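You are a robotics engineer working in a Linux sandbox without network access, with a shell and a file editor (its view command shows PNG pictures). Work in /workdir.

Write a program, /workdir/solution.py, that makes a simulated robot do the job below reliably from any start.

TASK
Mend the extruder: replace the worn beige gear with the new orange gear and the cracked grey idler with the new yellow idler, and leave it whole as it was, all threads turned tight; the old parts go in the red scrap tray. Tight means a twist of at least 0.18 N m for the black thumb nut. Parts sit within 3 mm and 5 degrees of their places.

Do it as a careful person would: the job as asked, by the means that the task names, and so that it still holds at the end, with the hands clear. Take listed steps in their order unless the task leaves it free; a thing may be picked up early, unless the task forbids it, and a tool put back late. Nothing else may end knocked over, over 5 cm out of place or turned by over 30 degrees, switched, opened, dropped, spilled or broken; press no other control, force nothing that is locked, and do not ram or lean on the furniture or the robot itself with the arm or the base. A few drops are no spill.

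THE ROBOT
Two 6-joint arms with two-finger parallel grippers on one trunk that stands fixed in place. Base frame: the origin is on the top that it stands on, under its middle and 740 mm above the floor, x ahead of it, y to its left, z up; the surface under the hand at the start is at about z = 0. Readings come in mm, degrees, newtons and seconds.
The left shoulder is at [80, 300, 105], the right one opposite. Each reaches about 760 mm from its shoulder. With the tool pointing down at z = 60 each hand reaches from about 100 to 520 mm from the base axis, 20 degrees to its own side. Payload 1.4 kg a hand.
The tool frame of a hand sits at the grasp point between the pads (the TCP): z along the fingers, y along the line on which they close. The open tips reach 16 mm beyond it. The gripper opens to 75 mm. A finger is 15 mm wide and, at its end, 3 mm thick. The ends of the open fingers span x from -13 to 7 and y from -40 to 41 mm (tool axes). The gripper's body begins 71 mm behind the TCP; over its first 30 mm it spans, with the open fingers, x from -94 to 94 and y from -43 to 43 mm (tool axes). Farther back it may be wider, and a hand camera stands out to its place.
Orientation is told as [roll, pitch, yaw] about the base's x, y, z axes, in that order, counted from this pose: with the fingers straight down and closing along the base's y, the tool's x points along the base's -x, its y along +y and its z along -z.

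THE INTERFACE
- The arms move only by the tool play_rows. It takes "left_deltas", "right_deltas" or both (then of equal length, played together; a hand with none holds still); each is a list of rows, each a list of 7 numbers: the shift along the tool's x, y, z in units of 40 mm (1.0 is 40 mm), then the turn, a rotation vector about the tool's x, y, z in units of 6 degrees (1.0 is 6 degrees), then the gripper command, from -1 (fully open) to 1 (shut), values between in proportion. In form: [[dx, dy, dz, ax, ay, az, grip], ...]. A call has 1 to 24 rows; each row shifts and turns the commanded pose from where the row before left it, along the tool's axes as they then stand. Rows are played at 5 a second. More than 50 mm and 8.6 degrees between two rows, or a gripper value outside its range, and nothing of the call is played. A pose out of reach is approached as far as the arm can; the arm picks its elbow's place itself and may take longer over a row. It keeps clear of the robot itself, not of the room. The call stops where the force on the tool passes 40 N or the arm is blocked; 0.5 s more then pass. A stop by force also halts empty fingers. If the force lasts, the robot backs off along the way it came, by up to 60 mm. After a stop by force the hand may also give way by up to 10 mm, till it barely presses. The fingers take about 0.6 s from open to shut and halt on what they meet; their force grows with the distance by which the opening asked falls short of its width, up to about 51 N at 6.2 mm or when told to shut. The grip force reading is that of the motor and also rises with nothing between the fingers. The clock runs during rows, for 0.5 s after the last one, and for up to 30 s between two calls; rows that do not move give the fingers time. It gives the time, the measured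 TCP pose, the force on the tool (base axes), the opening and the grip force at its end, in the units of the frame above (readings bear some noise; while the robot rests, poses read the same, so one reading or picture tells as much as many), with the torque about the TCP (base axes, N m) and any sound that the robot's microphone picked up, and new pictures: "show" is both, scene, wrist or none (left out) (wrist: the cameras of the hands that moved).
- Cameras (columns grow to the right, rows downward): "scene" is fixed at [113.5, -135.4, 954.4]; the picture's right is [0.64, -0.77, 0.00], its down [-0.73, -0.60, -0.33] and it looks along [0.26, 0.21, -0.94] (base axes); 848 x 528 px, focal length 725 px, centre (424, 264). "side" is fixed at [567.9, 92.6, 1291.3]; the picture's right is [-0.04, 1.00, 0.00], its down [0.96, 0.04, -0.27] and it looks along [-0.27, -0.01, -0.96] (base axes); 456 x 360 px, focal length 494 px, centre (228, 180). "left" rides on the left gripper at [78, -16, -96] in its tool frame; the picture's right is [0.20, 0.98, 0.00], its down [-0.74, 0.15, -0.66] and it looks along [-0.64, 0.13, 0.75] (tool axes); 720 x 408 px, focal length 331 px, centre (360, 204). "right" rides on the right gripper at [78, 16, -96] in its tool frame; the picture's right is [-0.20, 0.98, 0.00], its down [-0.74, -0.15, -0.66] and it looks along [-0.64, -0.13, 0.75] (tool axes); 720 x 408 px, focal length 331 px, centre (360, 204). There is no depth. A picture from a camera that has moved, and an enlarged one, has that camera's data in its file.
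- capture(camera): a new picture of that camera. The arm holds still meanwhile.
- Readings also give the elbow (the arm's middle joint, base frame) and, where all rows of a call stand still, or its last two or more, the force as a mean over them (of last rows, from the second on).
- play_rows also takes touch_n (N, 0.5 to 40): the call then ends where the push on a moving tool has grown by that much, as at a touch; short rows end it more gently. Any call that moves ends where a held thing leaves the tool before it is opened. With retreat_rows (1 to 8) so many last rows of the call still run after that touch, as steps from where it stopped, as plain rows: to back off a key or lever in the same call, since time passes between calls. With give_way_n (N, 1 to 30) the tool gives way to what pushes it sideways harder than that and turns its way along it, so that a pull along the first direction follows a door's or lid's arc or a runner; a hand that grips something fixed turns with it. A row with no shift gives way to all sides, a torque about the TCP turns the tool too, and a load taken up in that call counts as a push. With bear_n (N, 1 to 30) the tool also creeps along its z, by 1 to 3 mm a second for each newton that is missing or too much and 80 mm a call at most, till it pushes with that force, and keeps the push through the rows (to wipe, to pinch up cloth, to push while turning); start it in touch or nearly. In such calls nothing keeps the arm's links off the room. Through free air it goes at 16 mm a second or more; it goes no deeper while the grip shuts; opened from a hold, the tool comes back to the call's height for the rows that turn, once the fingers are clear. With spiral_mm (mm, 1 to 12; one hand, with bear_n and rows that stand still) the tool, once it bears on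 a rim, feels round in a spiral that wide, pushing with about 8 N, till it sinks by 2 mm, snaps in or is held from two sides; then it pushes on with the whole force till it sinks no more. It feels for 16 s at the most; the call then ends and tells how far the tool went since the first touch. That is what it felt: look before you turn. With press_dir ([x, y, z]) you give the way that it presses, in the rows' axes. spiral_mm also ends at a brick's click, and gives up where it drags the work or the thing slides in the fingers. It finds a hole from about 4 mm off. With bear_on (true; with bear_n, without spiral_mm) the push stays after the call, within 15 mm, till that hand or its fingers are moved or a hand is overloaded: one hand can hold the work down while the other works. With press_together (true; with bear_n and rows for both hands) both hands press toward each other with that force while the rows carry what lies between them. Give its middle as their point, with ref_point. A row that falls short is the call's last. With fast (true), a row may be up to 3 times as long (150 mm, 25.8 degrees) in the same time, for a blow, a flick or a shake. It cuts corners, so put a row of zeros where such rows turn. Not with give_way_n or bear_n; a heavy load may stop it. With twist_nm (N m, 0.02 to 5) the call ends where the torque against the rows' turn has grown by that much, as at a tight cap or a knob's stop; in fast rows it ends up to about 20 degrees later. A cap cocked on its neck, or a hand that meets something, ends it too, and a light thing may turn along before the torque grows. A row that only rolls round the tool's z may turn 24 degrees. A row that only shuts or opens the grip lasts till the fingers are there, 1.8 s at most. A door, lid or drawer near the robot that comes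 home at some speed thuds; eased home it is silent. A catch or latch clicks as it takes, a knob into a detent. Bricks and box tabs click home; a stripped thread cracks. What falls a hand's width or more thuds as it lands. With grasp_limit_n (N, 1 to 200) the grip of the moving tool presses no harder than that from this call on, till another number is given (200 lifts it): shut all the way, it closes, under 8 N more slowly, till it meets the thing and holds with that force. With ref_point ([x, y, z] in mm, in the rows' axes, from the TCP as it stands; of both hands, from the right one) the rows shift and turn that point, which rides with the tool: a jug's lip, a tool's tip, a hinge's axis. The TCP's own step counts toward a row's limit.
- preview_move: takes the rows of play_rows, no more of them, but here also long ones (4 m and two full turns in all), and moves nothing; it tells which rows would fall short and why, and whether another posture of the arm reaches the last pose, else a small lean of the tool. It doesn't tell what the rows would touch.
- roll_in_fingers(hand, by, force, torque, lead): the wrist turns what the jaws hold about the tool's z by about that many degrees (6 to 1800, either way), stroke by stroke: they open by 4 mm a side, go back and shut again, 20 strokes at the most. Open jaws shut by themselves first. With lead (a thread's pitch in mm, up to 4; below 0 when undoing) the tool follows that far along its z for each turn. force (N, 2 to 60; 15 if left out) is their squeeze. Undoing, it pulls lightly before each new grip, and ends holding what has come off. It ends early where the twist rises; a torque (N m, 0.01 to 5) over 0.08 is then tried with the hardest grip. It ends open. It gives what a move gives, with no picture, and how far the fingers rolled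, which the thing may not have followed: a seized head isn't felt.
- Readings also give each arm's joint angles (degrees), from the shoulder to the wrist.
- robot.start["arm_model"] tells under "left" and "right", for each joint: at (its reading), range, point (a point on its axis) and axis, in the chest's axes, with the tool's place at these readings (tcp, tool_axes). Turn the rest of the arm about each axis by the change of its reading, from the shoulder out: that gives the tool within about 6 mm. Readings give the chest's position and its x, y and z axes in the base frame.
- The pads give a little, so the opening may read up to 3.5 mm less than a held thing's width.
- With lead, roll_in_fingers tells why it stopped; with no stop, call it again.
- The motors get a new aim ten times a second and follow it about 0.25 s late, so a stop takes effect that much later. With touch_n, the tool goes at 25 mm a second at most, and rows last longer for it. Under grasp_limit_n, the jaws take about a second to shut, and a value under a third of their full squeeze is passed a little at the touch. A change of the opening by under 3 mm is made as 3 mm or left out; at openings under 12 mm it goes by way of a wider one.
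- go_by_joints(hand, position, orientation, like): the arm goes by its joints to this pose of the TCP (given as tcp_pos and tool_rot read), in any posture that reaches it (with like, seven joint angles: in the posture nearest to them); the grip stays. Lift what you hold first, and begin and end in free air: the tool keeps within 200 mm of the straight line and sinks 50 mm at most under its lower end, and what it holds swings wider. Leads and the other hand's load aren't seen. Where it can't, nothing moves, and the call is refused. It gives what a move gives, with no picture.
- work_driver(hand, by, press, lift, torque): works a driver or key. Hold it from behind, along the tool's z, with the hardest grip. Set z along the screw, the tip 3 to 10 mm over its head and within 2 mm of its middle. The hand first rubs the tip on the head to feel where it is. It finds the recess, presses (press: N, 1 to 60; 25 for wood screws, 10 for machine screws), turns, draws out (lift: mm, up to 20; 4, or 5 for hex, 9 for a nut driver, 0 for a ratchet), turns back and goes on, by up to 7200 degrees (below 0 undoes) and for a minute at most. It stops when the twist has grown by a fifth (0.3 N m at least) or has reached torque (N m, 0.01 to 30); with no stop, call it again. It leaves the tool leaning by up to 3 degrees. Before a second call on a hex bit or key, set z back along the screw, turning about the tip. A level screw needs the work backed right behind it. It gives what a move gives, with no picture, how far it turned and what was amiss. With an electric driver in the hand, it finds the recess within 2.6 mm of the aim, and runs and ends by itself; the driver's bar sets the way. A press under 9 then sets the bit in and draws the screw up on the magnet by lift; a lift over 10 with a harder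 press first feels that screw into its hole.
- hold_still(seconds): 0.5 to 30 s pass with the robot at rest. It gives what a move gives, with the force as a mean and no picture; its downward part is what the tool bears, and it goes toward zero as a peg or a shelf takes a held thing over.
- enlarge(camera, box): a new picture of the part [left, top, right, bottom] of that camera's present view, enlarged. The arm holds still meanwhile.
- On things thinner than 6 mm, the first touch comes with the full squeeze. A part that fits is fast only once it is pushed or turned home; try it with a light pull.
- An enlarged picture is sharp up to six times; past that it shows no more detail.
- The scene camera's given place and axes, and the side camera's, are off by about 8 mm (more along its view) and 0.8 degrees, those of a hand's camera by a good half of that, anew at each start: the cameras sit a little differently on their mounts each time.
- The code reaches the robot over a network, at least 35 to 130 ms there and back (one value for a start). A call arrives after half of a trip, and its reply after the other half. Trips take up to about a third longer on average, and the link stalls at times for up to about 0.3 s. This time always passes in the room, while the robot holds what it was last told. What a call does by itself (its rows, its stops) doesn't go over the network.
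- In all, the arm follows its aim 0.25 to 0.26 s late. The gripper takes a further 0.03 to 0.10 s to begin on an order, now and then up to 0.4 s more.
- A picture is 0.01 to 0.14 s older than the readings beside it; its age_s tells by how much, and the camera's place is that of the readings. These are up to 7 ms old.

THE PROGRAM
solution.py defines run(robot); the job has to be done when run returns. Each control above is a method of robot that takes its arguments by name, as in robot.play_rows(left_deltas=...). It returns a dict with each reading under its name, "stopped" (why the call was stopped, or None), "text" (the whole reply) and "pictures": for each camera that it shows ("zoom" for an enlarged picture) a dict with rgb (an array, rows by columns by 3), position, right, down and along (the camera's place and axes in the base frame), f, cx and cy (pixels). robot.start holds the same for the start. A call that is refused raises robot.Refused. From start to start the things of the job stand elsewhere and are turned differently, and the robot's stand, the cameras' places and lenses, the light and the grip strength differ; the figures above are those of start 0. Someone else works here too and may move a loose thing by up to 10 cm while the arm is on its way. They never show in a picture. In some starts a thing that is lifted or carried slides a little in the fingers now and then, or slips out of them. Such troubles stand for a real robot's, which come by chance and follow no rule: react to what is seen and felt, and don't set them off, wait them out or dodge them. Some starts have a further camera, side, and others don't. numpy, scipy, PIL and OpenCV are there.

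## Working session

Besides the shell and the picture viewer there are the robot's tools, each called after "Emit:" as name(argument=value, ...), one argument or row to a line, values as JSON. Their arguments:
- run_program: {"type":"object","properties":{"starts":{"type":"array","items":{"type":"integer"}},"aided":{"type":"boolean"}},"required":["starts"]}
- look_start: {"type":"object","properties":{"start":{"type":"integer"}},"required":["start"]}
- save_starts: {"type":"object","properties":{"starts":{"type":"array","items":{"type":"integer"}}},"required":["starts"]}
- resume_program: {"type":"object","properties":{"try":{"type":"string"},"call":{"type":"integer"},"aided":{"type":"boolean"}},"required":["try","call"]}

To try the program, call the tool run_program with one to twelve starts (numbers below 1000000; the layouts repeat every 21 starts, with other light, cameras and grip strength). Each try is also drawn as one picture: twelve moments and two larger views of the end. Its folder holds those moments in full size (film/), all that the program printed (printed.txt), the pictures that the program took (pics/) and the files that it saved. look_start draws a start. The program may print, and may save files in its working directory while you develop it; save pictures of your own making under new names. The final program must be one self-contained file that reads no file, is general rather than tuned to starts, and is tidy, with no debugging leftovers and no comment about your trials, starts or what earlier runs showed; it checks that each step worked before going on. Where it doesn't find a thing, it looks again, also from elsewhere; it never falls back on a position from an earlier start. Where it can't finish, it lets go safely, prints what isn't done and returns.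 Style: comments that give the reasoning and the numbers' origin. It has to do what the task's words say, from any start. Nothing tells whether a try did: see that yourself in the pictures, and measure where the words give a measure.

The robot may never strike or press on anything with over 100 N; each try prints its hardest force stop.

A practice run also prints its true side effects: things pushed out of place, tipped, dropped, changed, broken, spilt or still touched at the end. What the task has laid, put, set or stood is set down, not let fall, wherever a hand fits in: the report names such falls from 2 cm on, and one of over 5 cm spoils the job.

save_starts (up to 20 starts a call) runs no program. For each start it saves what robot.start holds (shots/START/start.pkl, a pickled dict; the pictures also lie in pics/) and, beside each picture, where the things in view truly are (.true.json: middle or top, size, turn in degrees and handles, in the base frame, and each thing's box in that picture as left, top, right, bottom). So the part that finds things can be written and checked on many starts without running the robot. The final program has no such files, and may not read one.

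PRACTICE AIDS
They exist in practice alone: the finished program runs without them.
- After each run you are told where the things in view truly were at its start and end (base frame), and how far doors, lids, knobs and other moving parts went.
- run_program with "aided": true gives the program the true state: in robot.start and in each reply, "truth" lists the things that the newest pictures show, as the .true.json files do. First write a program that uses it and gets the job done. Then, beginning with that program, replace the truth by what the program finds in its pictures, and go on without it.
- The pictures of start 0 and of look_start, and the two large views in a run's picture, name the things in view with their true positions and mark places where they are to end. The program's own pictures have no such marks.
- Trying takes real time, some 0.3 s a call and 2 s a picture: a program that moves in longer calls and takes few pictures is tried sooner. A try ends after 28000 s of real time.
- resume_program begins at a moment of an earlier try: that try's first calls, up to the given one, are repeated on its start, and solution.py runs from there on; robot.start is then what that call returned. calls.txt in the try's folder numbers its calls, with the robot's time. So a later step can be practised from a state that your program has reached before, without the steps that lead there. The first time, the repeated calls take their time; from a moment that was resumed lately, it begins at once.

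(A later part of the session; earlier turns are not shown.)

```bash
cd /workdir && sed -n 460,770p src/job.py
```

```text
        self.find(bench.tray)
        tray = levelled(bench.tray.pose)
        tray[2, 3] = 0
        bench.tray.pose = tray = tray @ spin(180 * (tray[:3, 0] @ (tray[:3, 3] - arm.chain.base) < 0))
        things = [(TRAY_WALLS, tray)] + [(p.shape, p.pose) for p in bench.parts if p.pose is not None]
        ways = sorted(self.ways_to_lie(part, bench.in_hand, arm.opening), key=lambda way: way[1])[:3]
        options = []
        for (_, cost, lying, _), x, y, yaw in product(ways, range(-48, 49, 8), (-8, 0, 8), range(-180, 180, 30)):
            at = tray @ pose((x, y, TRAY_FLOOR)) @ spin(yaw) @ lying
            gap = min(shape.distance(apply(inv(its) @ at, part.shape.points[::4])).min() for shape, its in things)
            cost += abs(x - (-44 if part.is_round else 26)) / 5 + abs(yaw) / 120 + max(10 - gap, 0) / 2
            options.append((cost, at @ inv(bench.in_hand), round(arm.opening + SLACK)))
        choice = self.cheapest(options, part)
        if choice is None:
            raise Trouble(f'the {part.name} can not be brought into the tray')
        self.set_down(choice[1])
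        fit = bench.fit(bench.look(apply(part.pose, part.shape.points)), part, part.pose, [3, 3, 3, 2, 2, 3])
        if fit.quality > 0.3:
            part.pose = fit.pose
        self.find(bench.tray)   # it may have been moved meanwhile
        say('  scrapped', fit.quality, apply(inv(bench.tray.pose) @ part.pose, part.shape.middle))  # DEV

    # --- fitting a part

    def line_up(self, seat, height):
        """Hovers over the seat till the camera shows the held part in line, to within the 0.8 mm that the chamfers
        of pins and holes take up. Gives the tool's pose when seated."""
        arm, bench = self.arm, self.bench
        T = bench.extruder @ seat @ inv(bench.in_hand)
        arm.travel(raised(T, height))
        for slack in (1.5, 0.6, 0.6, 0.6, 0.9):
            arm.settle_within(raised(T, height), slack)
            look = self.look_at_held()
            extruder = bench.see_extruder(look, (2, 2, 2, 0.6, 0.6, 0.6)) if self.check_hold(look) else None
            if extruder is None:
                raise Trouble(f'the {bench.held.name} can not be lined up with its seat')
            T = extruder @ seat @ inv(bench.in_hand)
            if arm.is_at(raised(T, height), 0.8):
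                break
        return T

    def push_down(self, T, height, end):
        """Lowers the tool from that height over T till it is held up by about 8 N; the soft joints push with
        about 1 N for each millimetre that the tool stays behind. Gives the height left, and how far it is behind."""
        arm = self.arm
        while True:
            step = np.clip(height - end + 9, 4, 8)
            arm.shift(-step * Z, 2)
            height -= step
            left = arm.tool[2, 3] - T[2, 3]
            say('  push', height, left, nudge_between(T, arm.tool), arm.reply['left_force'])  # DEV
            if left - height > 9 or height < end - 12:
                return left, left - height

    def put_on(self, seat):
        """Brings the held part down over the stud or the pins."""
        arm, part, end = self.arm, self.bench.held, self.bench.held.stands
        # A gear that stands on the pinion's teeth is tried a third of a tooth either way.
        for turn in (0, 0, 1, -1, 0, 1, -1):
            T = self.line_up(seat @ spin(turn * TOOTH / 3 if part.toothed else 0), part.entry + 6)
            left, pressed = self.push_down(T, part.entry + 6, end)
            if left < end + 2.5:
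                arm.shift((pressed - 3) * Z)
                return
            arm.shift((pressed + part.entry + 8 - left) * Z, 3)
        raise Trouble(f'the {part.name} does not go on')

    def install(self, seat):
        bench, part = self.bench, self.bench.held
        self.put_on(seat)
        self.let_go()
        bench.stack.append(part)
        extruder, found = self.inspect(part)
        if found is None or part.sits_wrong(extruder, found):
            part.astray = True
            raise Trouble(f'the {part.name} does not sit as it should')


# ------------------------------------------------------------------------------------------------
# The job
# ------------------------------------------------------------------------------------------------

class Job(Handler):
    STROKE = 220.0     # the wrist can turn through 236 degrees
    NUT_TIPS = 93.0    # the fingertips then hold 8 mm of the nut's rim and pass 5 mm over the cover
    OFF_NUT = 44.0     # an opening that clears the nut by 9 mm a side and stays inside the idler's pins
    TIGHT = 0.5        # N m as read. The wrist's friction is about 0.1 of it, which leaves twice the 0.18 asked for

    def __init__(self, robot):
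        super().__init__(robot)
        self.stocked = self.tight = False

    # --- the nut

    def tips(self):
        return apply(inv(self.bench.extruder) @ self.arm.tool, 16 * Z)[2]

    def has_nut(self):
        """It is 25.4 mm across, less what the pads give."""
        return 21 < self.arm.opening < 28

    def nut_height(self, wrist):
        """Goes over the stud and sees how high the nut stands over its seat."""
        arm, bench = self.arm, self.bench
        T = self.over_stud(self.NUT_TIPS + HOVER, wrist)
        if np.abs(nudge_between(T, arm.tool)).max() > 20:
            arm.travel(T)
        arm.set_opening(self.OFF_NUT)
        arm.settle_within(T, 2.5)
        extruder, found = self.inspect(bench.nut)
        if found is None:
            bench.stack.remove(bench.nut)
            raise Trouble('the thumb nut is not on the stud')
        return bench.nut.height(extruder, found)

    def grip_nut(self, height, wrist):
        """Takes the nut from 12 mm higher up, where the hand can turn freely."""
        arm = self.arm
        arm.renew_aim()
        tips = self.NUT_TIPS + 0.7 * max(height, 0)
        arm.settle(self.over_stud(tips + 12, wrist), onward=-12 * Z)
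        if self.tips() < self.NUT_TIPS - 2:
            arm.shift(6 * Z, 2)
        say('  at nut', height, nudge_between(self.over_stud(tips, wrist), arm.tool))  # DEV
        arm.set_opening(0)
        if not self.has_nut():
            raise Trouble('the fingers did not close on the thumb nut')

    def pull_off_nut(self):
        """Pulls till the nut follows or 10 N are read; the joints' friction takes up to 5 N and 12 mm of the pull."""
        arm, before = self.arm, self.tips()
        for step in (18, 4, 4, 4):
            arm.shift(step * Z)
            say('  pull', step, before, self.tips(), arm.reply['left_force'], arm.opening)  # DEV
            if self.tips() - before > 5:
                self.lift(self.bench.nut, grasp(0, 3, -90))
                return True
            if arm.reply['left_force'][2] < -10:
                break
        arm.set_opening(self.OFF_NUT)
        return False

    def unscrew(self):
        """Stroke by stroke, each with a pull to feel whether the nut has come off."""
        arm, half = self.arm, self.STROKE / 2
        self.tight = False
        height = self.nut_height(-half)
        if height > THREAD - 1.5:   # a nut that sits in the thread's very beginning lifts off, but doesn't turn back
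            self.grip_nut(height, -half)
            if self.pull_off_nut():
                return
        while height < THREAD + 3:
            self.grip_nut(height, -half)
            arm.roll(self.STROKE)
            if self.pull_off_nut():
                return
            height += PITCH * self.STROKE / 360
            arm.roll(-self.STROKE, 22)
        raise Trouble('the thumb nut does not come off')

    def screw_down(self):
        """Stroke by stroke till the twist rises, then on in steps of 3 degrees, each worth 0.05 N m."""
        arm, half = self.arm, self.STROKE / 2
        height = self.nut_height(half)
        for _ in range(int((max(height, 0) + 2) / PITCH * 360 / self.STROKE) + 1):
            self.grip_nut(height, half)
            if height > 3:
                arm.shift(-5 * Z)   # a light push, so that the thread takes
            start = arm.aim[5]
            if arm.roll(-self.STROKE, 10, twist_nm=0.2):
                # The pads rock over the nut's ridges, so the twist may dip for some steps.
                for _ in range(min(15, int((arm.aim[5] - arm.chain.low[5] - 4) / 3))):
                    arm.roll(-3, 1.5)
                    say('  wind', arm.q[5], arm.reply['left_ft_torque'][2], self.tips(), arm.opening)  # DEV
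                    if arm.reply['left_ft_torque'][2] > self.TIGHT:
                        return self.check_tight()
            turned = start - arm.aim[5]
            height -= PITCH * turned / 360
            arm.set_opening(self.OFF_NUT)
            arm.play([arm.reach(self.over_stud(self.NUT_TIPS + 12, half - turned))])
            arm.roll(turned, 22)
        raise Trouble('the thumb nut does not get tight')

    def check_tight(self):
        """The twist counts if the fingers had the nut alone and it is down on the cover."""
        arm = self.arm
        on_nut = self.has_nut() and self.tips() > self.NUT_TIPS - 4
        arm.roll(3)   # takes the wind-up out of the wrist
        arm.set_opening(self.OFF_NUT)
        arm.shift(HOVER * Z)
        height = self.nut_height(np.clip(arm.aim[5], -100, 100))
        if not -2.5 < height < 2:
            self.bench.nut.astray = True
            raise Trouble('the thumb nut has jammed on the thread or is upside down')
        self.tight = on_nut

    # --- what comes next

    def in_tray(self, part):
        """Its middle is at least 7 mm inside the walls, and no higher than when it lies on the other part."""
        tray = self.bench.tray.pose
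        if tray is None or part.pose is None:
            return False
        return (np.abs(apply(inv(tray) @ part.pose, part.shape.middle)) < [70, 36, 35]).all()

    def left_to_do(self):
        bench = self.bench
        jobs = [f'the {part.name} is not in the scrap tray' for part in bench.old if not self.in_tray(part)]
        jobs += [f'the {part.name} is not fitted' for k, part in enumerate(bench.whole)
                 if bench.stack[:k + 1] != bench.whole[:k + 1] or part.astray]
        return jobs + ['the thumb nut is not tight'] * (not self.tight)

    def step(self):
        """Does the one thing that comes next as matters stand."""
        bench = self.bench
        stack, held = bench.stack, bench.held
        in_order = stack == bench.whole[:len(stack)] and not any(part.astray for part in stack)
        wanted = bench.whole[len(stack)] if in_order and len(stack) < len(bench.whole) else None
        if not self.stocked:
            self.take_stock()
            self.stocked = True
        elif held in bench.old:
            self.scrap()
        elif held and held is wanted and (seat := self.seat_for(held, bench.in_hand, self.arm.opening)) is not None:
            self.install(seat)
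        elif held:
            self.lay_aside()
        elif bench.fallen:
            self.trace_fallen(bench.fallen.pop())
        elif not in_order:
            top = stack[-1]
            self.unscrew() if top is bench.nut else self.take(top)
            top.astray = False
        elif wanted:
            self.take(wanted)
        elif not self.tight:
            self.screw_down()
        else:
            self.take(next(part for part in bench.old if not self.in_tray(part)))

    def trace_fallen(self, part):
        """A part that has slipped out may have dropped onto its seat. Anywhere else it is taken up at once."""
        bench = self.bench
        if part.pose is not None and np.linalg.norm((part.pose - bench.extruder @ part.seat)[:2, 3]) < 15:
            self.look_from(self.over_stud(115, -60))
            extruder, found = self.inspect(part)
            if found is not None:
                bench.stack.append(part)
                bench.fallen.clear()
                part.pose, part.astray = None, part.sits_wrong(extruder, found)
                return
        self.take(part)

    def recover(self):
        """After trouble: the hand goes up, open unless it holds a part."""
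        arm, bench = self.arm, self.bench
        if bench.held and not arm.holding:
            part, bench.held = bench.held, None
            part.pose, part.tumbled = levelled(arm.tool @ bench.in_hand), True
            part.pose[2, 3] = 0
            bench.fallen = [part] * 3
        if not arm.holding and arm.grip > 0.9:
            arm.set_opening(arm.opening + SLACK)
        arm.rise()

    def attempt(self, *actions):
        """Tells whether the actions went through. A picture that can't be worked out is trouble like any other."""
        try:
            for action in actions:
                action()
            return True
        except (Trouble, self.robot.Refused, ArithmeticError, ValueError) as trouble:
            print('Trouble:', trouble)
            say('TROUBLE', trouble, '' if isinstance(trouble, Trouble) else __import__('traceback').format_exc())  # DEV
            return False

    def mend(self):
        """Steps on till all is done, or till twelve troubles have come with no new state of things between them."""
        states, troubles, well = set(), 0, True
        for _ in range(120):   # the job as such takes 20 steps
            state = (*self.bench.stack, *self.left_to_do())
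            if state not in states:
                states.add(state)
                troubles = 0
            if not self.left_to_do() or troubles >= 12:
                return
            well = self.attempt(self.step) if well else self.attempt(self.recover, self.step)
            troubles += not well
            checkpoint(self)  # DEV

    def retire(self):
        """Leaves the hand empty and clear of everything."""
        if self.bench.held:
            self.lay_aside()
        self.arm.swing(np.array([self.arm.aim[0], *SURVEYS[0]]))


def run(robot):
    job = Job(robot)
    job = restore(job)  # DEV
    job.mend()
    for _ in range(3):
        if job.attempt(job.recover, job.retire):
            break
    left = job.left_to_do()
    print('Not done: ' + '; '.join(left) if left else 'Done.')
```

```bash
cd /workdir && cat > /tmp/m129.py <<'E'
import glob,os,sys
from PIL import Image, ImageDraw
d=sys.argv[1]; lo,hi=int(sys.argv[2]),int(sys.argv[3])
fs=sorted([f for f in glob.glob(d+'/pics/*.png') if lo<=int(os.path.basename(f).split('_')[0])<=hi], key=lambda f:int(os.path.basename(f).split('_')[0]))
print([os.path.basename(f) for f in fs])
W,H=480,272; cols=4
M=Image.new('RGB',(W*cols,H*((len(fs)+cols-1)//cols)))
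for i,f in enumerate(fs):
    im=Image.open(f).convert('RGB'); im.thumbnail((W,H))
    ImageDraw.Draw(im).text((3,3),os.path.basename(f),fill=(255,255,0))
    M.paste(im,((i%cols)*W,(i//cols)*H))
M.save(sys.argv[4])
E
python3 /tmp/m129.py runs/076_start129 110 260 /tmp/m129a.png
```

```text
['146_left.png', '147_zoom.png', '158_left.png', '168_left.png', '169_left.png', '170_zoom.png', '180_left.png', '181_zoom.png', '183_left.png', '184_zoom.png', '192_left.png', '193_zoom.png', '203_left.png', '221_left.png', '227_left.png', '244_left.png', '259_left.png', '260_zoom.png']
```

View /tmp/m129a.png

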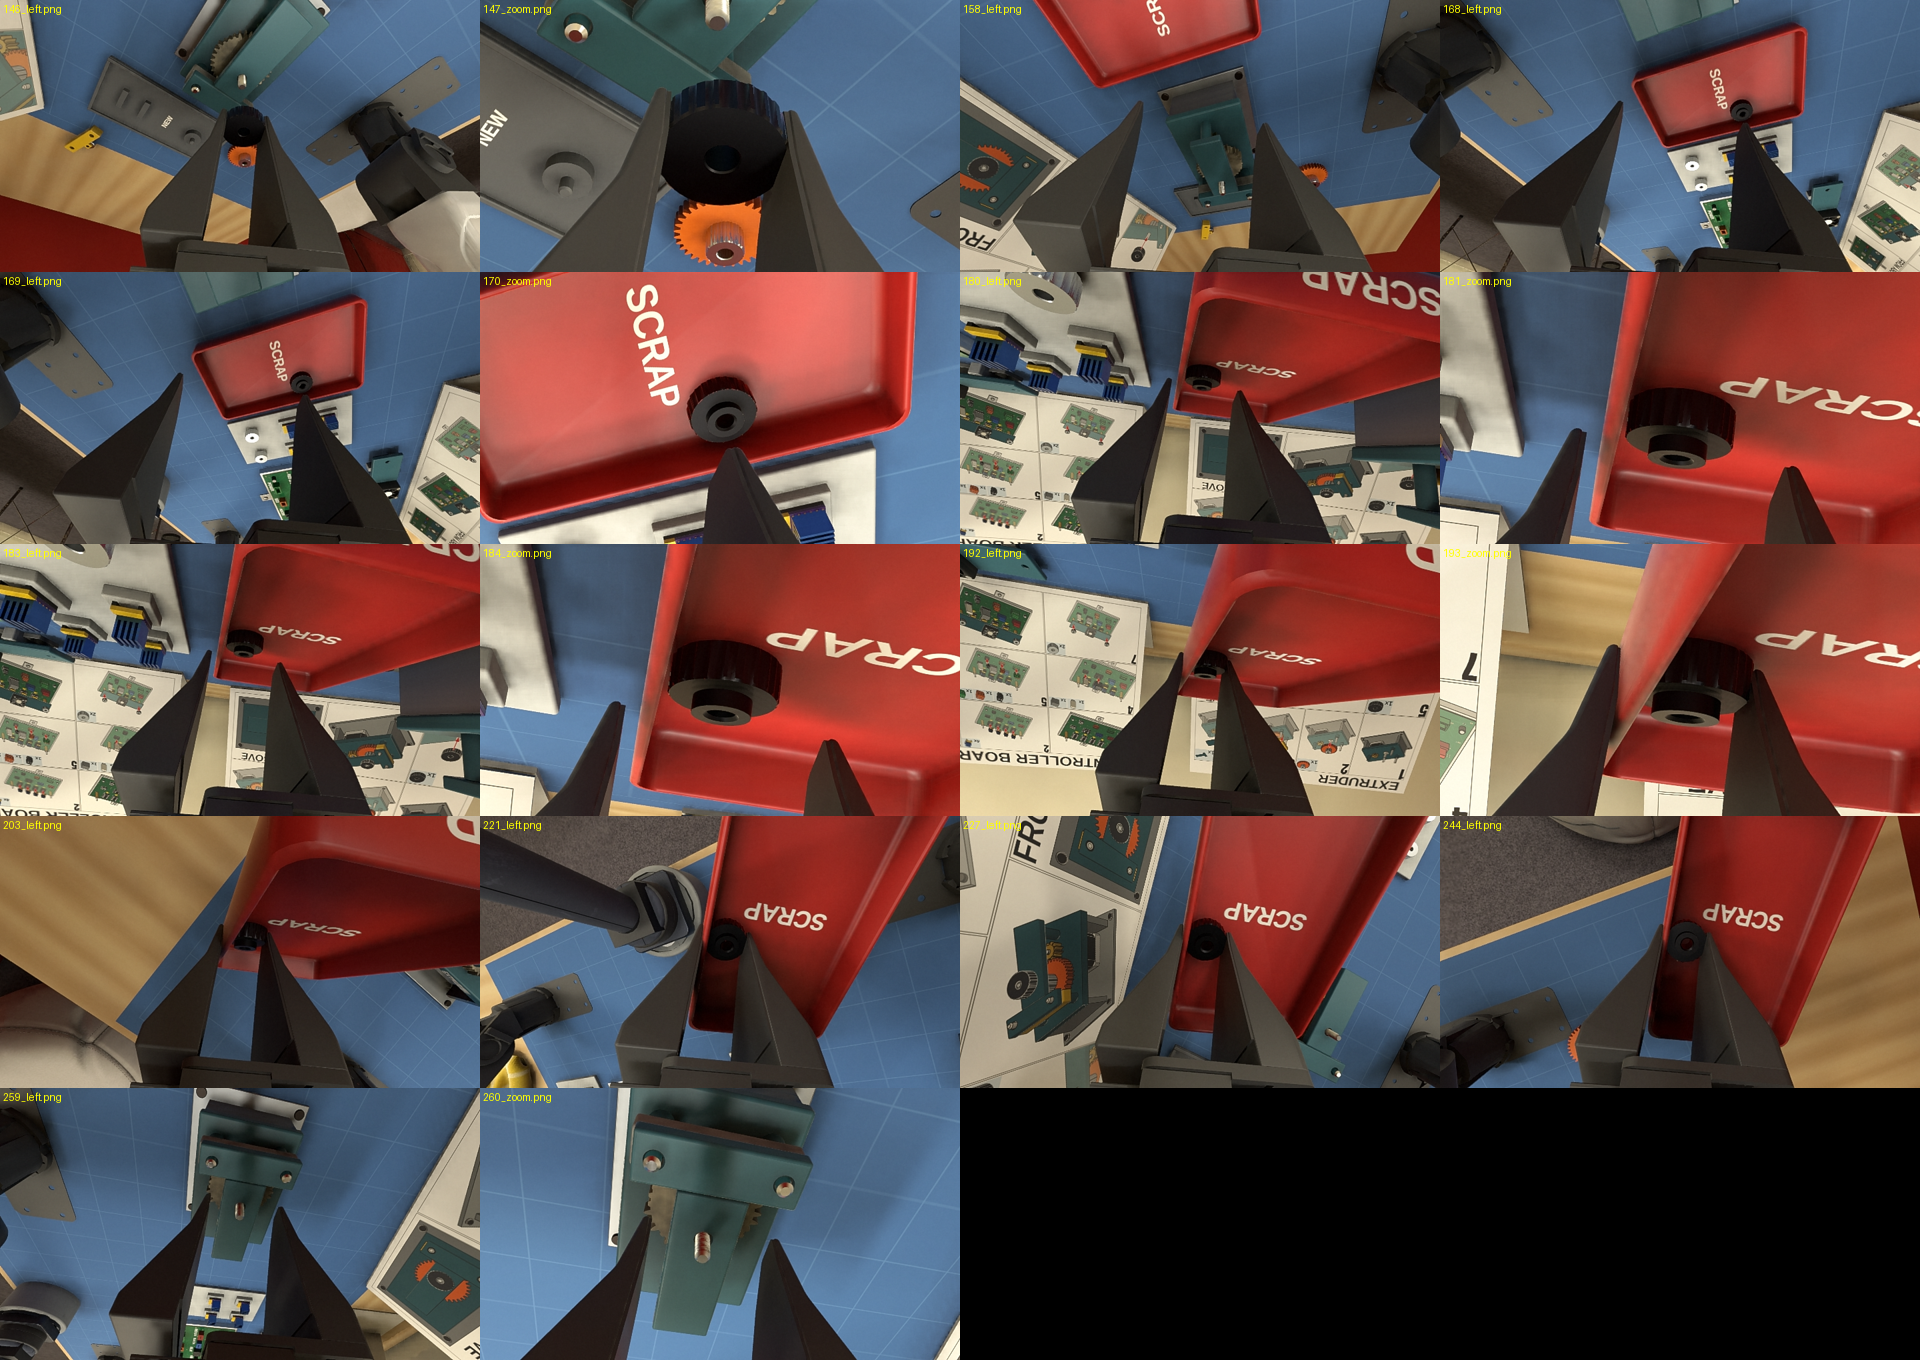

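```bash
cd /workdir && cat src/shapes.py src/parts.py && sed -n 1,135p src/bench.py
```

```text
from geo import *  # DEV


# ------------------------------------------------------------------------------------------------
# Shapes: things are built of convex solids, which tell what they hide and where their edges are
# ------------------------------------------------------------------------------------------------

METAL, MAT, WOOD, TEAL, ORANGE, YELLOW, RED, BEIGE, BLACK, GREY, WHITE = range(11)


class Solid:
    """Bounding planes, and edge samples as (point, direction, one face's normal, the other's)."""

    def __init__(self, colour, normals, offsets, edges, bevel=0.0, weight=1.0, barrel=None):
        self.colour, self.bevel, self.weight, self.barrel = colour, bevel, weight, barrel
        self.normals, self.offsets = np.array(normals, float), np.array(offsets, float)
        self.edges = np.concatenate(edges)


def line(p, q, face, other, step, trim):
    length = max(np.linalg.norm(q - p) - 2 * trim, 0.0)
    n = int(round(length / step))
    along = (np.arange(n)[:, None] + 0.5) / max(n, 1) - 0.5
    rest = [np.tile(v, (n, 1)) for v in (unit(q - p), face, other)]
    return np.stack([(p + q) / 2 + along * length * unit(q - p)] + rest, axis=1)


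def prism(colour, low, high, bevel=0.0, weight=1.0, step=2.5, ends=True, sides=True):
    """The solid between two level outlines with the same number of corners."""
    low, high = np.array(low, float), np.array(high, float)
    middle, n = (low.mean(0) + high.mean(0)) / 2, len(low)
    walls = unit(np.cross(np.roll(low, -1, 0) - low, high - low))
    walls *= np.sign((walls * (low - middle)).sum(1))[:, None]
    edges = [np.zeros((0, 4, 3))]
    for k in range(n):
        if sides:
            edges.append(line(low[k], high[k], walls[k - 1], walls[k], step, bevel))
        if ends:
            edges.append(line(low[k], low[(k + 1) % n], walls[k], -Z, step, bevel))
            edges.append(line(high[k], high[(k + 1) % n], walls[k], Z, step, bevel))
    offsets = np.r_[(walls * low).sum(1), high[0, 2], -low[0, 2]]
    return Solid(colour, np.r_[walls, [Z, -Z]], offsets, edges, bevel, weight)


def oblong(x, y, z):
    return [(x[0], y[0], z), (x[1], y[0], z), (x[1], y[1], z), (x[0], y[1], z)]


def box(colour, x, y, z, bevel=0.0, weight=1.0, step=2.5):
    return prism(colour, oblong(x, y, z[0]), oblong(x, y, z[1]), bevel, weight, step)


def ring(x, y, r, z, n, face):
    a = (np.arange(n) + 0.5) * 2 * np.pi / n
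    out = np.c_[np.cos(a), np.sin(a), 0 * a]
    return np.stack([[x, y, z] + r * out, np.cross(Z, out), np.tile(face * Z, (n, 1)), out], axis=1)


def cylinder(colour, x, y, r, z, bevel=0.0, weight=1.0):
    n, out = int(np.clip(4 * r, 14, 60)), ring(0, 0, 1, 0, 16, 1)[:, 0]
    return Solid(colour, np.r_[out, [Z, -Z]], np.r_[out[:, :2] @ [x, y] + r, z[1], -z[0]],
                 [ring(x, y, r, z[1], n, 1), ring(x, y, r, z[0], n, -1)], bevel, weight,
                 (x, y, r, z[0] + bevel, z[1] - bevel))


def hole(x, y, z, top, bottom, weight=1.0):
    """A hole's rims, by their radii, on a part that is z high. Its planes enclose nothing, so it hides nothing."""
    rims = np.concatenate([ring(x, y, r, at, 16, face) for r, at, face in ((top, z, 1), (bottom, 0, -1)) if r])
    rims[:, 3] = 0.02 * rims[:, 3] - rims[:, 2]
    return Solid(METAL, [Z, -Z], [-9, -9], [rims], weight=weight)


class Shape:
    """Solids gathered into arrays. Each piece is (solids, where their origin lies)."""

    def __init__(self, *pieces):
        placed = [(s, np.array(at, float)) for solids, at in pieces for s in solids]
        self.colour, self.bevel, self.weight = (
            np.array([getattr(s, name) for s, _ in placed]) for name in ('colour', 'bevel', 'weight'))
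        self.normals = np.concatenate([s.normals for s, _ in placed])
        self.offsets = np.concatenate([s.offsets + s.normals @ at for s, at in placed])
        self.starts = np.cumsum([0] + [len(s.offsets) for s, _ in placed[:-1]])
        self.edges = np.concatenate([s.edges + np.outer([1, 0, 0, 0], at) for s, at in placed])
        self.owner = np.concatenate([np.full(len(s.edges), k) for k, (s, _) in enumerate(placed)])
        self.barrels = [(k, s.barrel + np.r_[at[:2], 0, at[2], at[2]])
                        for k, (s, at) in enumerate(placed) if s.barrel]
        self.points = self.edges[:, 0]
        self.middle = (self.points.min(0) + self.points.max(0)) / 2

    def depths(self, T, rays, grow=0.0):
        """For each ray from the camera and each solid, the depth at which it enters (or inf)."""
        rate = (rays @ T[:3, :3] @ self.normals.T + 1e-9).astype(np.float32)
        t = (self.offsets + grow - self.normals @ inv(T)[:3, 3]).astype(np.float32) / rate
        enter = np.maximum.reduceat(np.where(rate < 0, t, 0), self.starts, axis=1)
        leave = np.minimum.reduceat(np.where(rate > 0, t, np.inf), self.starts, axis=1)
        return np.where(enter < leave, enter, np.inf)

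    def distance(self, points):
        """How far points lie outside the shape, at the least; negative inside."""
        beyond = points @ self.normals.T - self.offsets
        return np.maximum.reduceat(beyond, self.starts, axis=1).min(axis=1)

    def outline(self, eye):
        """The edges that face the eye: points, outward directions, is it a silhouette, solid."""
        p, along, a, b = self.edges.transpose(1, 0, 2)
        bevel = self.bevel[self.owner, None]
        p = p - bevel * (a + b)
        ray = unit(p - eye)
        sees_a, sees_b = (ray * a).sum(1) < 0, (ray * b).sum(1) < 0
        out = unit(np.cross(along, ray))
        out *= np.where((out * (a + b)).sum(1) < 0, -1, 1)[:, None]
        rim = sees_a != sees_b
        p = p + bevel * np.where(rim[:, None], out, unit(a + b))
        rows = [np.c_[p, out, rim, self.owner][sees_a | sees_b]]
        for k, (x, y, r, z0, z1) in self.barrels:
            to, z = eye[:2] - [x, y], np.arange(z0 + 1.5, z1 - 1, 2.0)
            half = np.arccos(min(1.0, r / np.hypot(*to)))
            for angle in np.arctan2(to[1], to[0]) + np.array([half, -half]):
                out = np.tile([np.cos(angle), np.sin(angle), 0], (len(z), 1))
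                rows.append(np.c_[out[:, :2] * r + [x, y], z, out, z * 0 + 1, z * 0 + k])
        rows = np.concatenate(rows)
        rows = rows[self.weight[rows[:, 7].astype(int)] > 0]
        return rows[:, :3], rows[:, 3:6], rows[:, 6] > 0, rows[:, 7].astype(int)
from see import *  # DEV


# ------------------------------------------------------------------------------------------------
# The things of the job, measured from pictures. The extruder's origin is on the table under its
# shaft, with y toward the idler's pins. A loose part has these axes too, and its origin on its
# underside.
# ------------------------------------------------------------------------------------------------

def both(make):
    return [make(side) for side in (-1, 1)]


FRAME = [box(GREY, (-50, 50), (-78, 58), (0, 5), 0.5, step=4),
         *[cylinder(BLACK, x, y, 4.25, (5, 7), weight=0.6) for x in (-43, 43) for y in (-70.5, 50.5)],
         *[box(METAL, (-36, 36), y, (5, 44), 1, 0.4, 4) for y in ((38, 46), (-68, -60))],
         box(METAL, (-21, 21), (-56, -14), (10, 44), weight=0),                     # motor
         box(TEAL, (-38, 38), (-70, 48), (44, 54), 2, step=3),                      # deck
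         cylinder(METAL, 0, -35, 11, (55, 65), weight=0),                           # pinion
         cylinder(TEAL, 0, -54, 5, (54, 80), weight=0.5),                           # post
         *both(lambda side: cylinder(TEAL, 24 * side, 30, 6, (54, 67), weight=0.5)),
         *both(lambda side: cylinder(METAL, 24 * side, 30, 3, (67, 92), 0.8)),      # pins
         cylinder(METAL, 0, 0, 4, (54, 80)), cylinder(METAL, 0, 0, 3, (80, 101), 0.5)]

TRAY = [box(RED, (-84, 84), (-49, 49), (0, 24), 2, step=5)]
# Its walls are 4 mm thick. For keeping clear they count as 3 mm more each way, as a touch would shift the tray.
TRAY_WALLS = Shape(([*both(lambda side: box(RED, sorted((77 * side, 87 * side)), (-52, 52), (0, 27))),
                     *both(lambda side: box(RED, (-87, 87), sorted((42 * side, 52 * side)), (0, 27)))], (0, 0, 0)))
TRAY_FLOOR = 4.0


TOOTH = 360 / 34   # degrees from one of the gear's teeth to the next
HUB = [cylinder(METAL, 0, 0, 9.9, (10.6, 24)), cylinder(METAL, 0, 0, 7, (0, 2), weight=0), hole(0, 0, 24, 4.2, 4.2)]


def gear_solids(colour):
    """As it looks from afar, where the teeth blur into a rim."""
    return [cylinder(colour, 0, 0, 26, (2, 10.6)), *HUB]


def toothed_solids(colour):
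    tooth = [[(23.5, -1.5, z), (27, -0.53, z), (27, 0.53, z), (23.5, 1.5, z)] for z in (2, 10.6)]
    teeth = [prism(colour, *apply(spin(k * TOOTH), tooth), step=1.5, sides=False) for k in range(34)]
    return [cylinder(colour, 0, 0, 24, (2, 10.6), weight=0), *HUB, *teeth]


def idler_solids(colour):
    """The roller turns between two tabs. The top shows its axle, and the underside has wider countersinks."""
    return [box(colour, (-33, 33), (-8, 8), (0, 13), 1.2, step=2),
            *[box(colour, (-4.3, 4.3), (-13.7, -7), z, 0.4, step=1.5) for z in ((0, 2.5), (10.5, 13))],
            cylinder(METAL, 0, -10, 8, (3, 10), weight=0.7), hole(0, -10, 13, 2.4, 0, 2),
            *both(lambda side: hole(24 * side, 0, 13, 3.7, 4.3, 2))]


COVER = [box(TEAL, (-14, 14), (-60, 20), (0, 8), 1, step=2), box(TEAL, (-32, 32), (20, 40), (0, 8), 1, step=2),
         hole(0, 0, 8, 3.7, 3.5), *both(lambda side: hole(24 * side, 30, 8, 3.8, 4.6, 2))]

NUT = [cylinder(BLACK, 0, 0, 12.7, (4, 13)), cylinder(BLACK, 0, 0, 7, (0, 4)), hole(0, 0, 13, 3.45, 3.5, 2)]
PITCH = 1.0    # the stud is an M6
THREAD = 5.5   # how high over its seat the nut stands where the thread begins

# A finger's outline in the tool's axes: z, how far it reaches back along x, and its thickness.
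FINGER = [(16, -6.7, 2.3), (13, -9.7, 3.0), (4, -19.1, 4.7), (-6, -27.2, 6.15), (-18, -37.1, 10.1),
          (-30, -46.7, 15.3), (-42, -82, 20.2), (-52, -95, 24.3)]


def hand_shape(opening, *more):
    """The fingers and their slide, which is what the hand's camera sees of it."""
    solids = [box(BLACK, (-97, 7), (-62, 62), (-110, -54), weight=0, step=12), *more]
    for side in (-1, 1):
        levels = [oblong((back, 6.2), side * (opening / 2 + np.array([0.04 * (16 - z), thick])), z)
                  for z, back, thick in FINGER]
        solids += [prism(BLACK, low, high, step=1.5, ends=high is levels[0])
                   for high, low in zip(levels, levels[1:])]
    return Shape((solids, (0, 0, 0)))


@lru_cache
def whole_hand(opening):
    """With the camera and the wrist, for keeping clear of things."""
    return hand_shape(min(opening, 75), box(BLACK, (-94, 97), (-43, 43), (-116, -71), step=5),
                      box(BLACK, (-90, 2), (-46, 46), (-230, -110), step=10))
from arm import *  # DEV


# ------------------------------------------------------------------------------------------------
# What is where on the bench, as the hand's camera finds it
# ------------------------------------------------------------------------------------------------

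def grasp(y, tips, yaw, x=0.0):
    """The tool in a part's axes, pointing down, with the fingertips (16 mm past the TCP) at that height."""
    return pose((x, y, tips + 16)) @ spin(yaw) @ pose(R=DOWN)


def by_faces(G):
    """Do the fingers close along the part's own axis?"""
    return abs(G[2, 1]) > 0.7


class Part:
    """seat: its place in the extruder. entry: how far over the seat it meets the stud or the pins.
    grasps: (tool pose, width held, cost). A round part may lie and be held at any yaw.
    Costs only rank choices: a unit is about as bad as a millimetre less room, or a degree nearer a joint's limit."""

    def __init__(self, name, solids, colour, seat=(0, 0, 0), entry=0, grasps=(), is_round=False):
        self.name, self.solids, self.colour, self.shape = name, solids, colour, Shape((solids, (0, 0, 0)))
        self.seat, self.entry, self.grasps, self.is_round = pose(seat), entry, grasps, is_round
        self.radius = np.linalg.norm((self.shape.points - self.shape.middle)[:, :2], axis=1).max()
        self.turned_over = nudged(np.eye(4), np.r_[0 * X, 180 * Y], solids[0].edges[:, 0, 2].mean() * Z)
        # The tilts at which it can lie, each with the range from which it topples there.
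        self.rests = {0: (0, 35), 90: (75, 105), 180: (150, 180)}
        self.stands = 0        # how high over its seat it stands when it has been put on
        self.toothed = None    # a finer shape, for enlarged pictures
        self.pin_holes = []    # their middles on its top
        self.pose = None       # where it was last seen lying loose
        self.tumbled = False   # it may not be upright
        self.not_at = []       # where it was looked for in vain
        self.laid = []         # the poses that have been chosen for laying it aside
        self.astray = False    # it is on the extruder, but has to come off again

    def height(self, extruder, found):
        return (found - extruder @ self.seat)[2, 3]

    def sits_wrong(self, extruder, found):
        """Caught on something it stands too high; upside down, the nut's rim stands 4 mm too low."""
        return not -2.5 < self.height(extruder, found) - self.stands < 2


def gear(name, colour):
    grasps = [(grasp(0, 12.5, -90), 20, 0), (grasp(0, 2.3, -90), 53, 8)]   # by the hub, by the rim
    part = Part(name, gear_solids(colour), colour, (0, 0, 55), 46, grasps, True)
    part.toothed = Shape((toothed_solids(colour), (0, 0, 0)))
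    part.rests = {0: (0, 68), 142: (110, 150), 180: (170, 180)}   # at 142 it lies on its hub and its rim
    return part


def idler(name, colour):
    # By its ends the fingers stay clear of the gear's hub, and a push goes evenly onto both pins.
    grasps = [(grasp(0, 3, -90), 66, 0), (grasp(0, 3, 90), 66, 1)]
    grasps += [(grasp(0, 3, yaw, x), 16, 4) for yaw, x in ((0, 17), (180, -17))]
    part = Part(name, idler_solids(colour), colour, (0, 30, 67), 25, grasps)
    part.pin_holes = both(lambda side: (24 * side, 0, 13))
    return part


def cover():
    # By the stem near the holes, by an arm of the bar, or by the stem's end for turning it over.
    grasps = [(grasp(9, 1.5, -90), 28, 0), (grasp(-12, 1.5, 90), 28, 2)]
    grasps += [(grasp(30, 1.5, yaw, x), 20, 12) for yaw, x in ((0, 24), (180, -24))]
    grasps += [(grasp(-46, -1, yaw), 28, 12) for yaw in (-90, 90)]
    part = Part('cover', COVER, TEAL, (0, 0, 80), 21, grasps)
    part.pin_holes = both(lambda side: (24 * side, 30, 8))
    part.rests = {0: (0, 75), 90: (80, 85), 180: (150, 180)}   # it is so thin that it topples from 6 degrees off edge
    return part


def thumb_nut():
    # By its rim. Where it has rolled so near something that there is no room for that, by its faces.
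    on_edge = pose((0, 6.5, 12.7), rotvec(90 * X))
    grasps = [(grasp(0, 3, -90), 25.4, 0)] + [(inv(on_edge) @ grasp(0, 4, yaw), 13, 100) for yaw in (0, 180)]
    part = Part('thumb nut', NUT, BLACK, (0, 0, 88), 13, grasps, True)
    part.stands, part.rests = THREAD, {0: (0, 60), 90: (80, 105), 180: (150, 180)}
    return part


class Look:
    """Views from one place, with the camera's pose and the hand as it stands in them."""

    def __init__(self, view, q, opening):
        self.views, self.q, self.hand = [view], q.copy(), hand_shape(opening)


class Bench:
    CELL, CORNER, CELLS = 5.0, np.array([-100.0, -350.0]), (180, 240)   # the map of the table
    PIVOT = np.array([0.0, 0.0, 75.0])   # the extruder's pose matters most round its shaft

    def __init__(self, robot, arm):
        self.robot, self.arm = robot, arm
        picture = robot.start['pictures']['left']
        axes = Rotation.from_matrix(np.array([picture[k] for k in ('right', 'down', 'along')]).T)
        self.mount = inv(tool_reading(robot.start)) @ pose(picture['position'], axes.as_matrix())
        self.mat = 110 * MAT_COLOUR
        self.nut, self.cover = thumb_nut(), cover()
        self.old_gear, self.new_gear = gear('old gear', BEIGE), gear('new gear', ORANGE)
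        self.old_idler, self.new_idler = idler('old idler', GREY), idler('new idler', YELLOW)
        self.tray = Part('scrap tray', TRAY, RED)
        self.parts = [self.nut, self.cover, self.old_gear, self.new_gear, self.old_idler, self.new_idler]
        self.old = [self.old_idler, self.old_gear]
        self.whole = [self.new_gear, self.new_idler, self.cover, self.nut]
        self.stack = [self.old_gear, self.old_idler, self.cover, self.nut]   # what sits on the extruder
        self.held, self.in_hand = None, None
        self.fallen = []   # a part that has slipped out of the fingers, once for each try at it that is left
        self.extruder, self.doubt = None, None
        self.cells = np.dstack([*np.indices(self.CELLS) * self.CELL + self.CORNER[:, None, None], np.zeros(self.CELLS)])
        self.votes, self.paper = np.zeros(self.CELLS), np.zeros(self.CELLS, bool)   # for bare mat; under a leaflet
        self.room = self.leaflets = self.off_mat = None

    # --- taking pictures

    def look(self, close_on=None):
        """A picture, and an enlarged one round the given points of the room."""
        view = View(self.robot.capture(camera='left')['pictures']['left'], self.mat)
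        self.mat = view.mat
        look = Look(view, self.arm.q, self.arm.opening)
        if close_on is not None:
            uv = view.project(apply(inv(self.camera(look)), close_on))
            size = view.size * np.clip((1.25 * np.ptp(uv, axis=0) / view.size).max(), 0.33, 0.6)
            corner = np.clip((uv.min(0) + uv.max(0) - size) / 2, 0, view.size - size)
            box = [int(v) for v in (*corner, *(corner + size))]
            look.views.append(View(self.robot.enlarge(camera='left', box=box)['pictures']['zoom'], self.mat))
        keep(self, look)  # DEV
        return look

    def camera(self, look):
        return self.arm.tool_at(look.q) @ self.mount

    def assembly(self, but=None):
```

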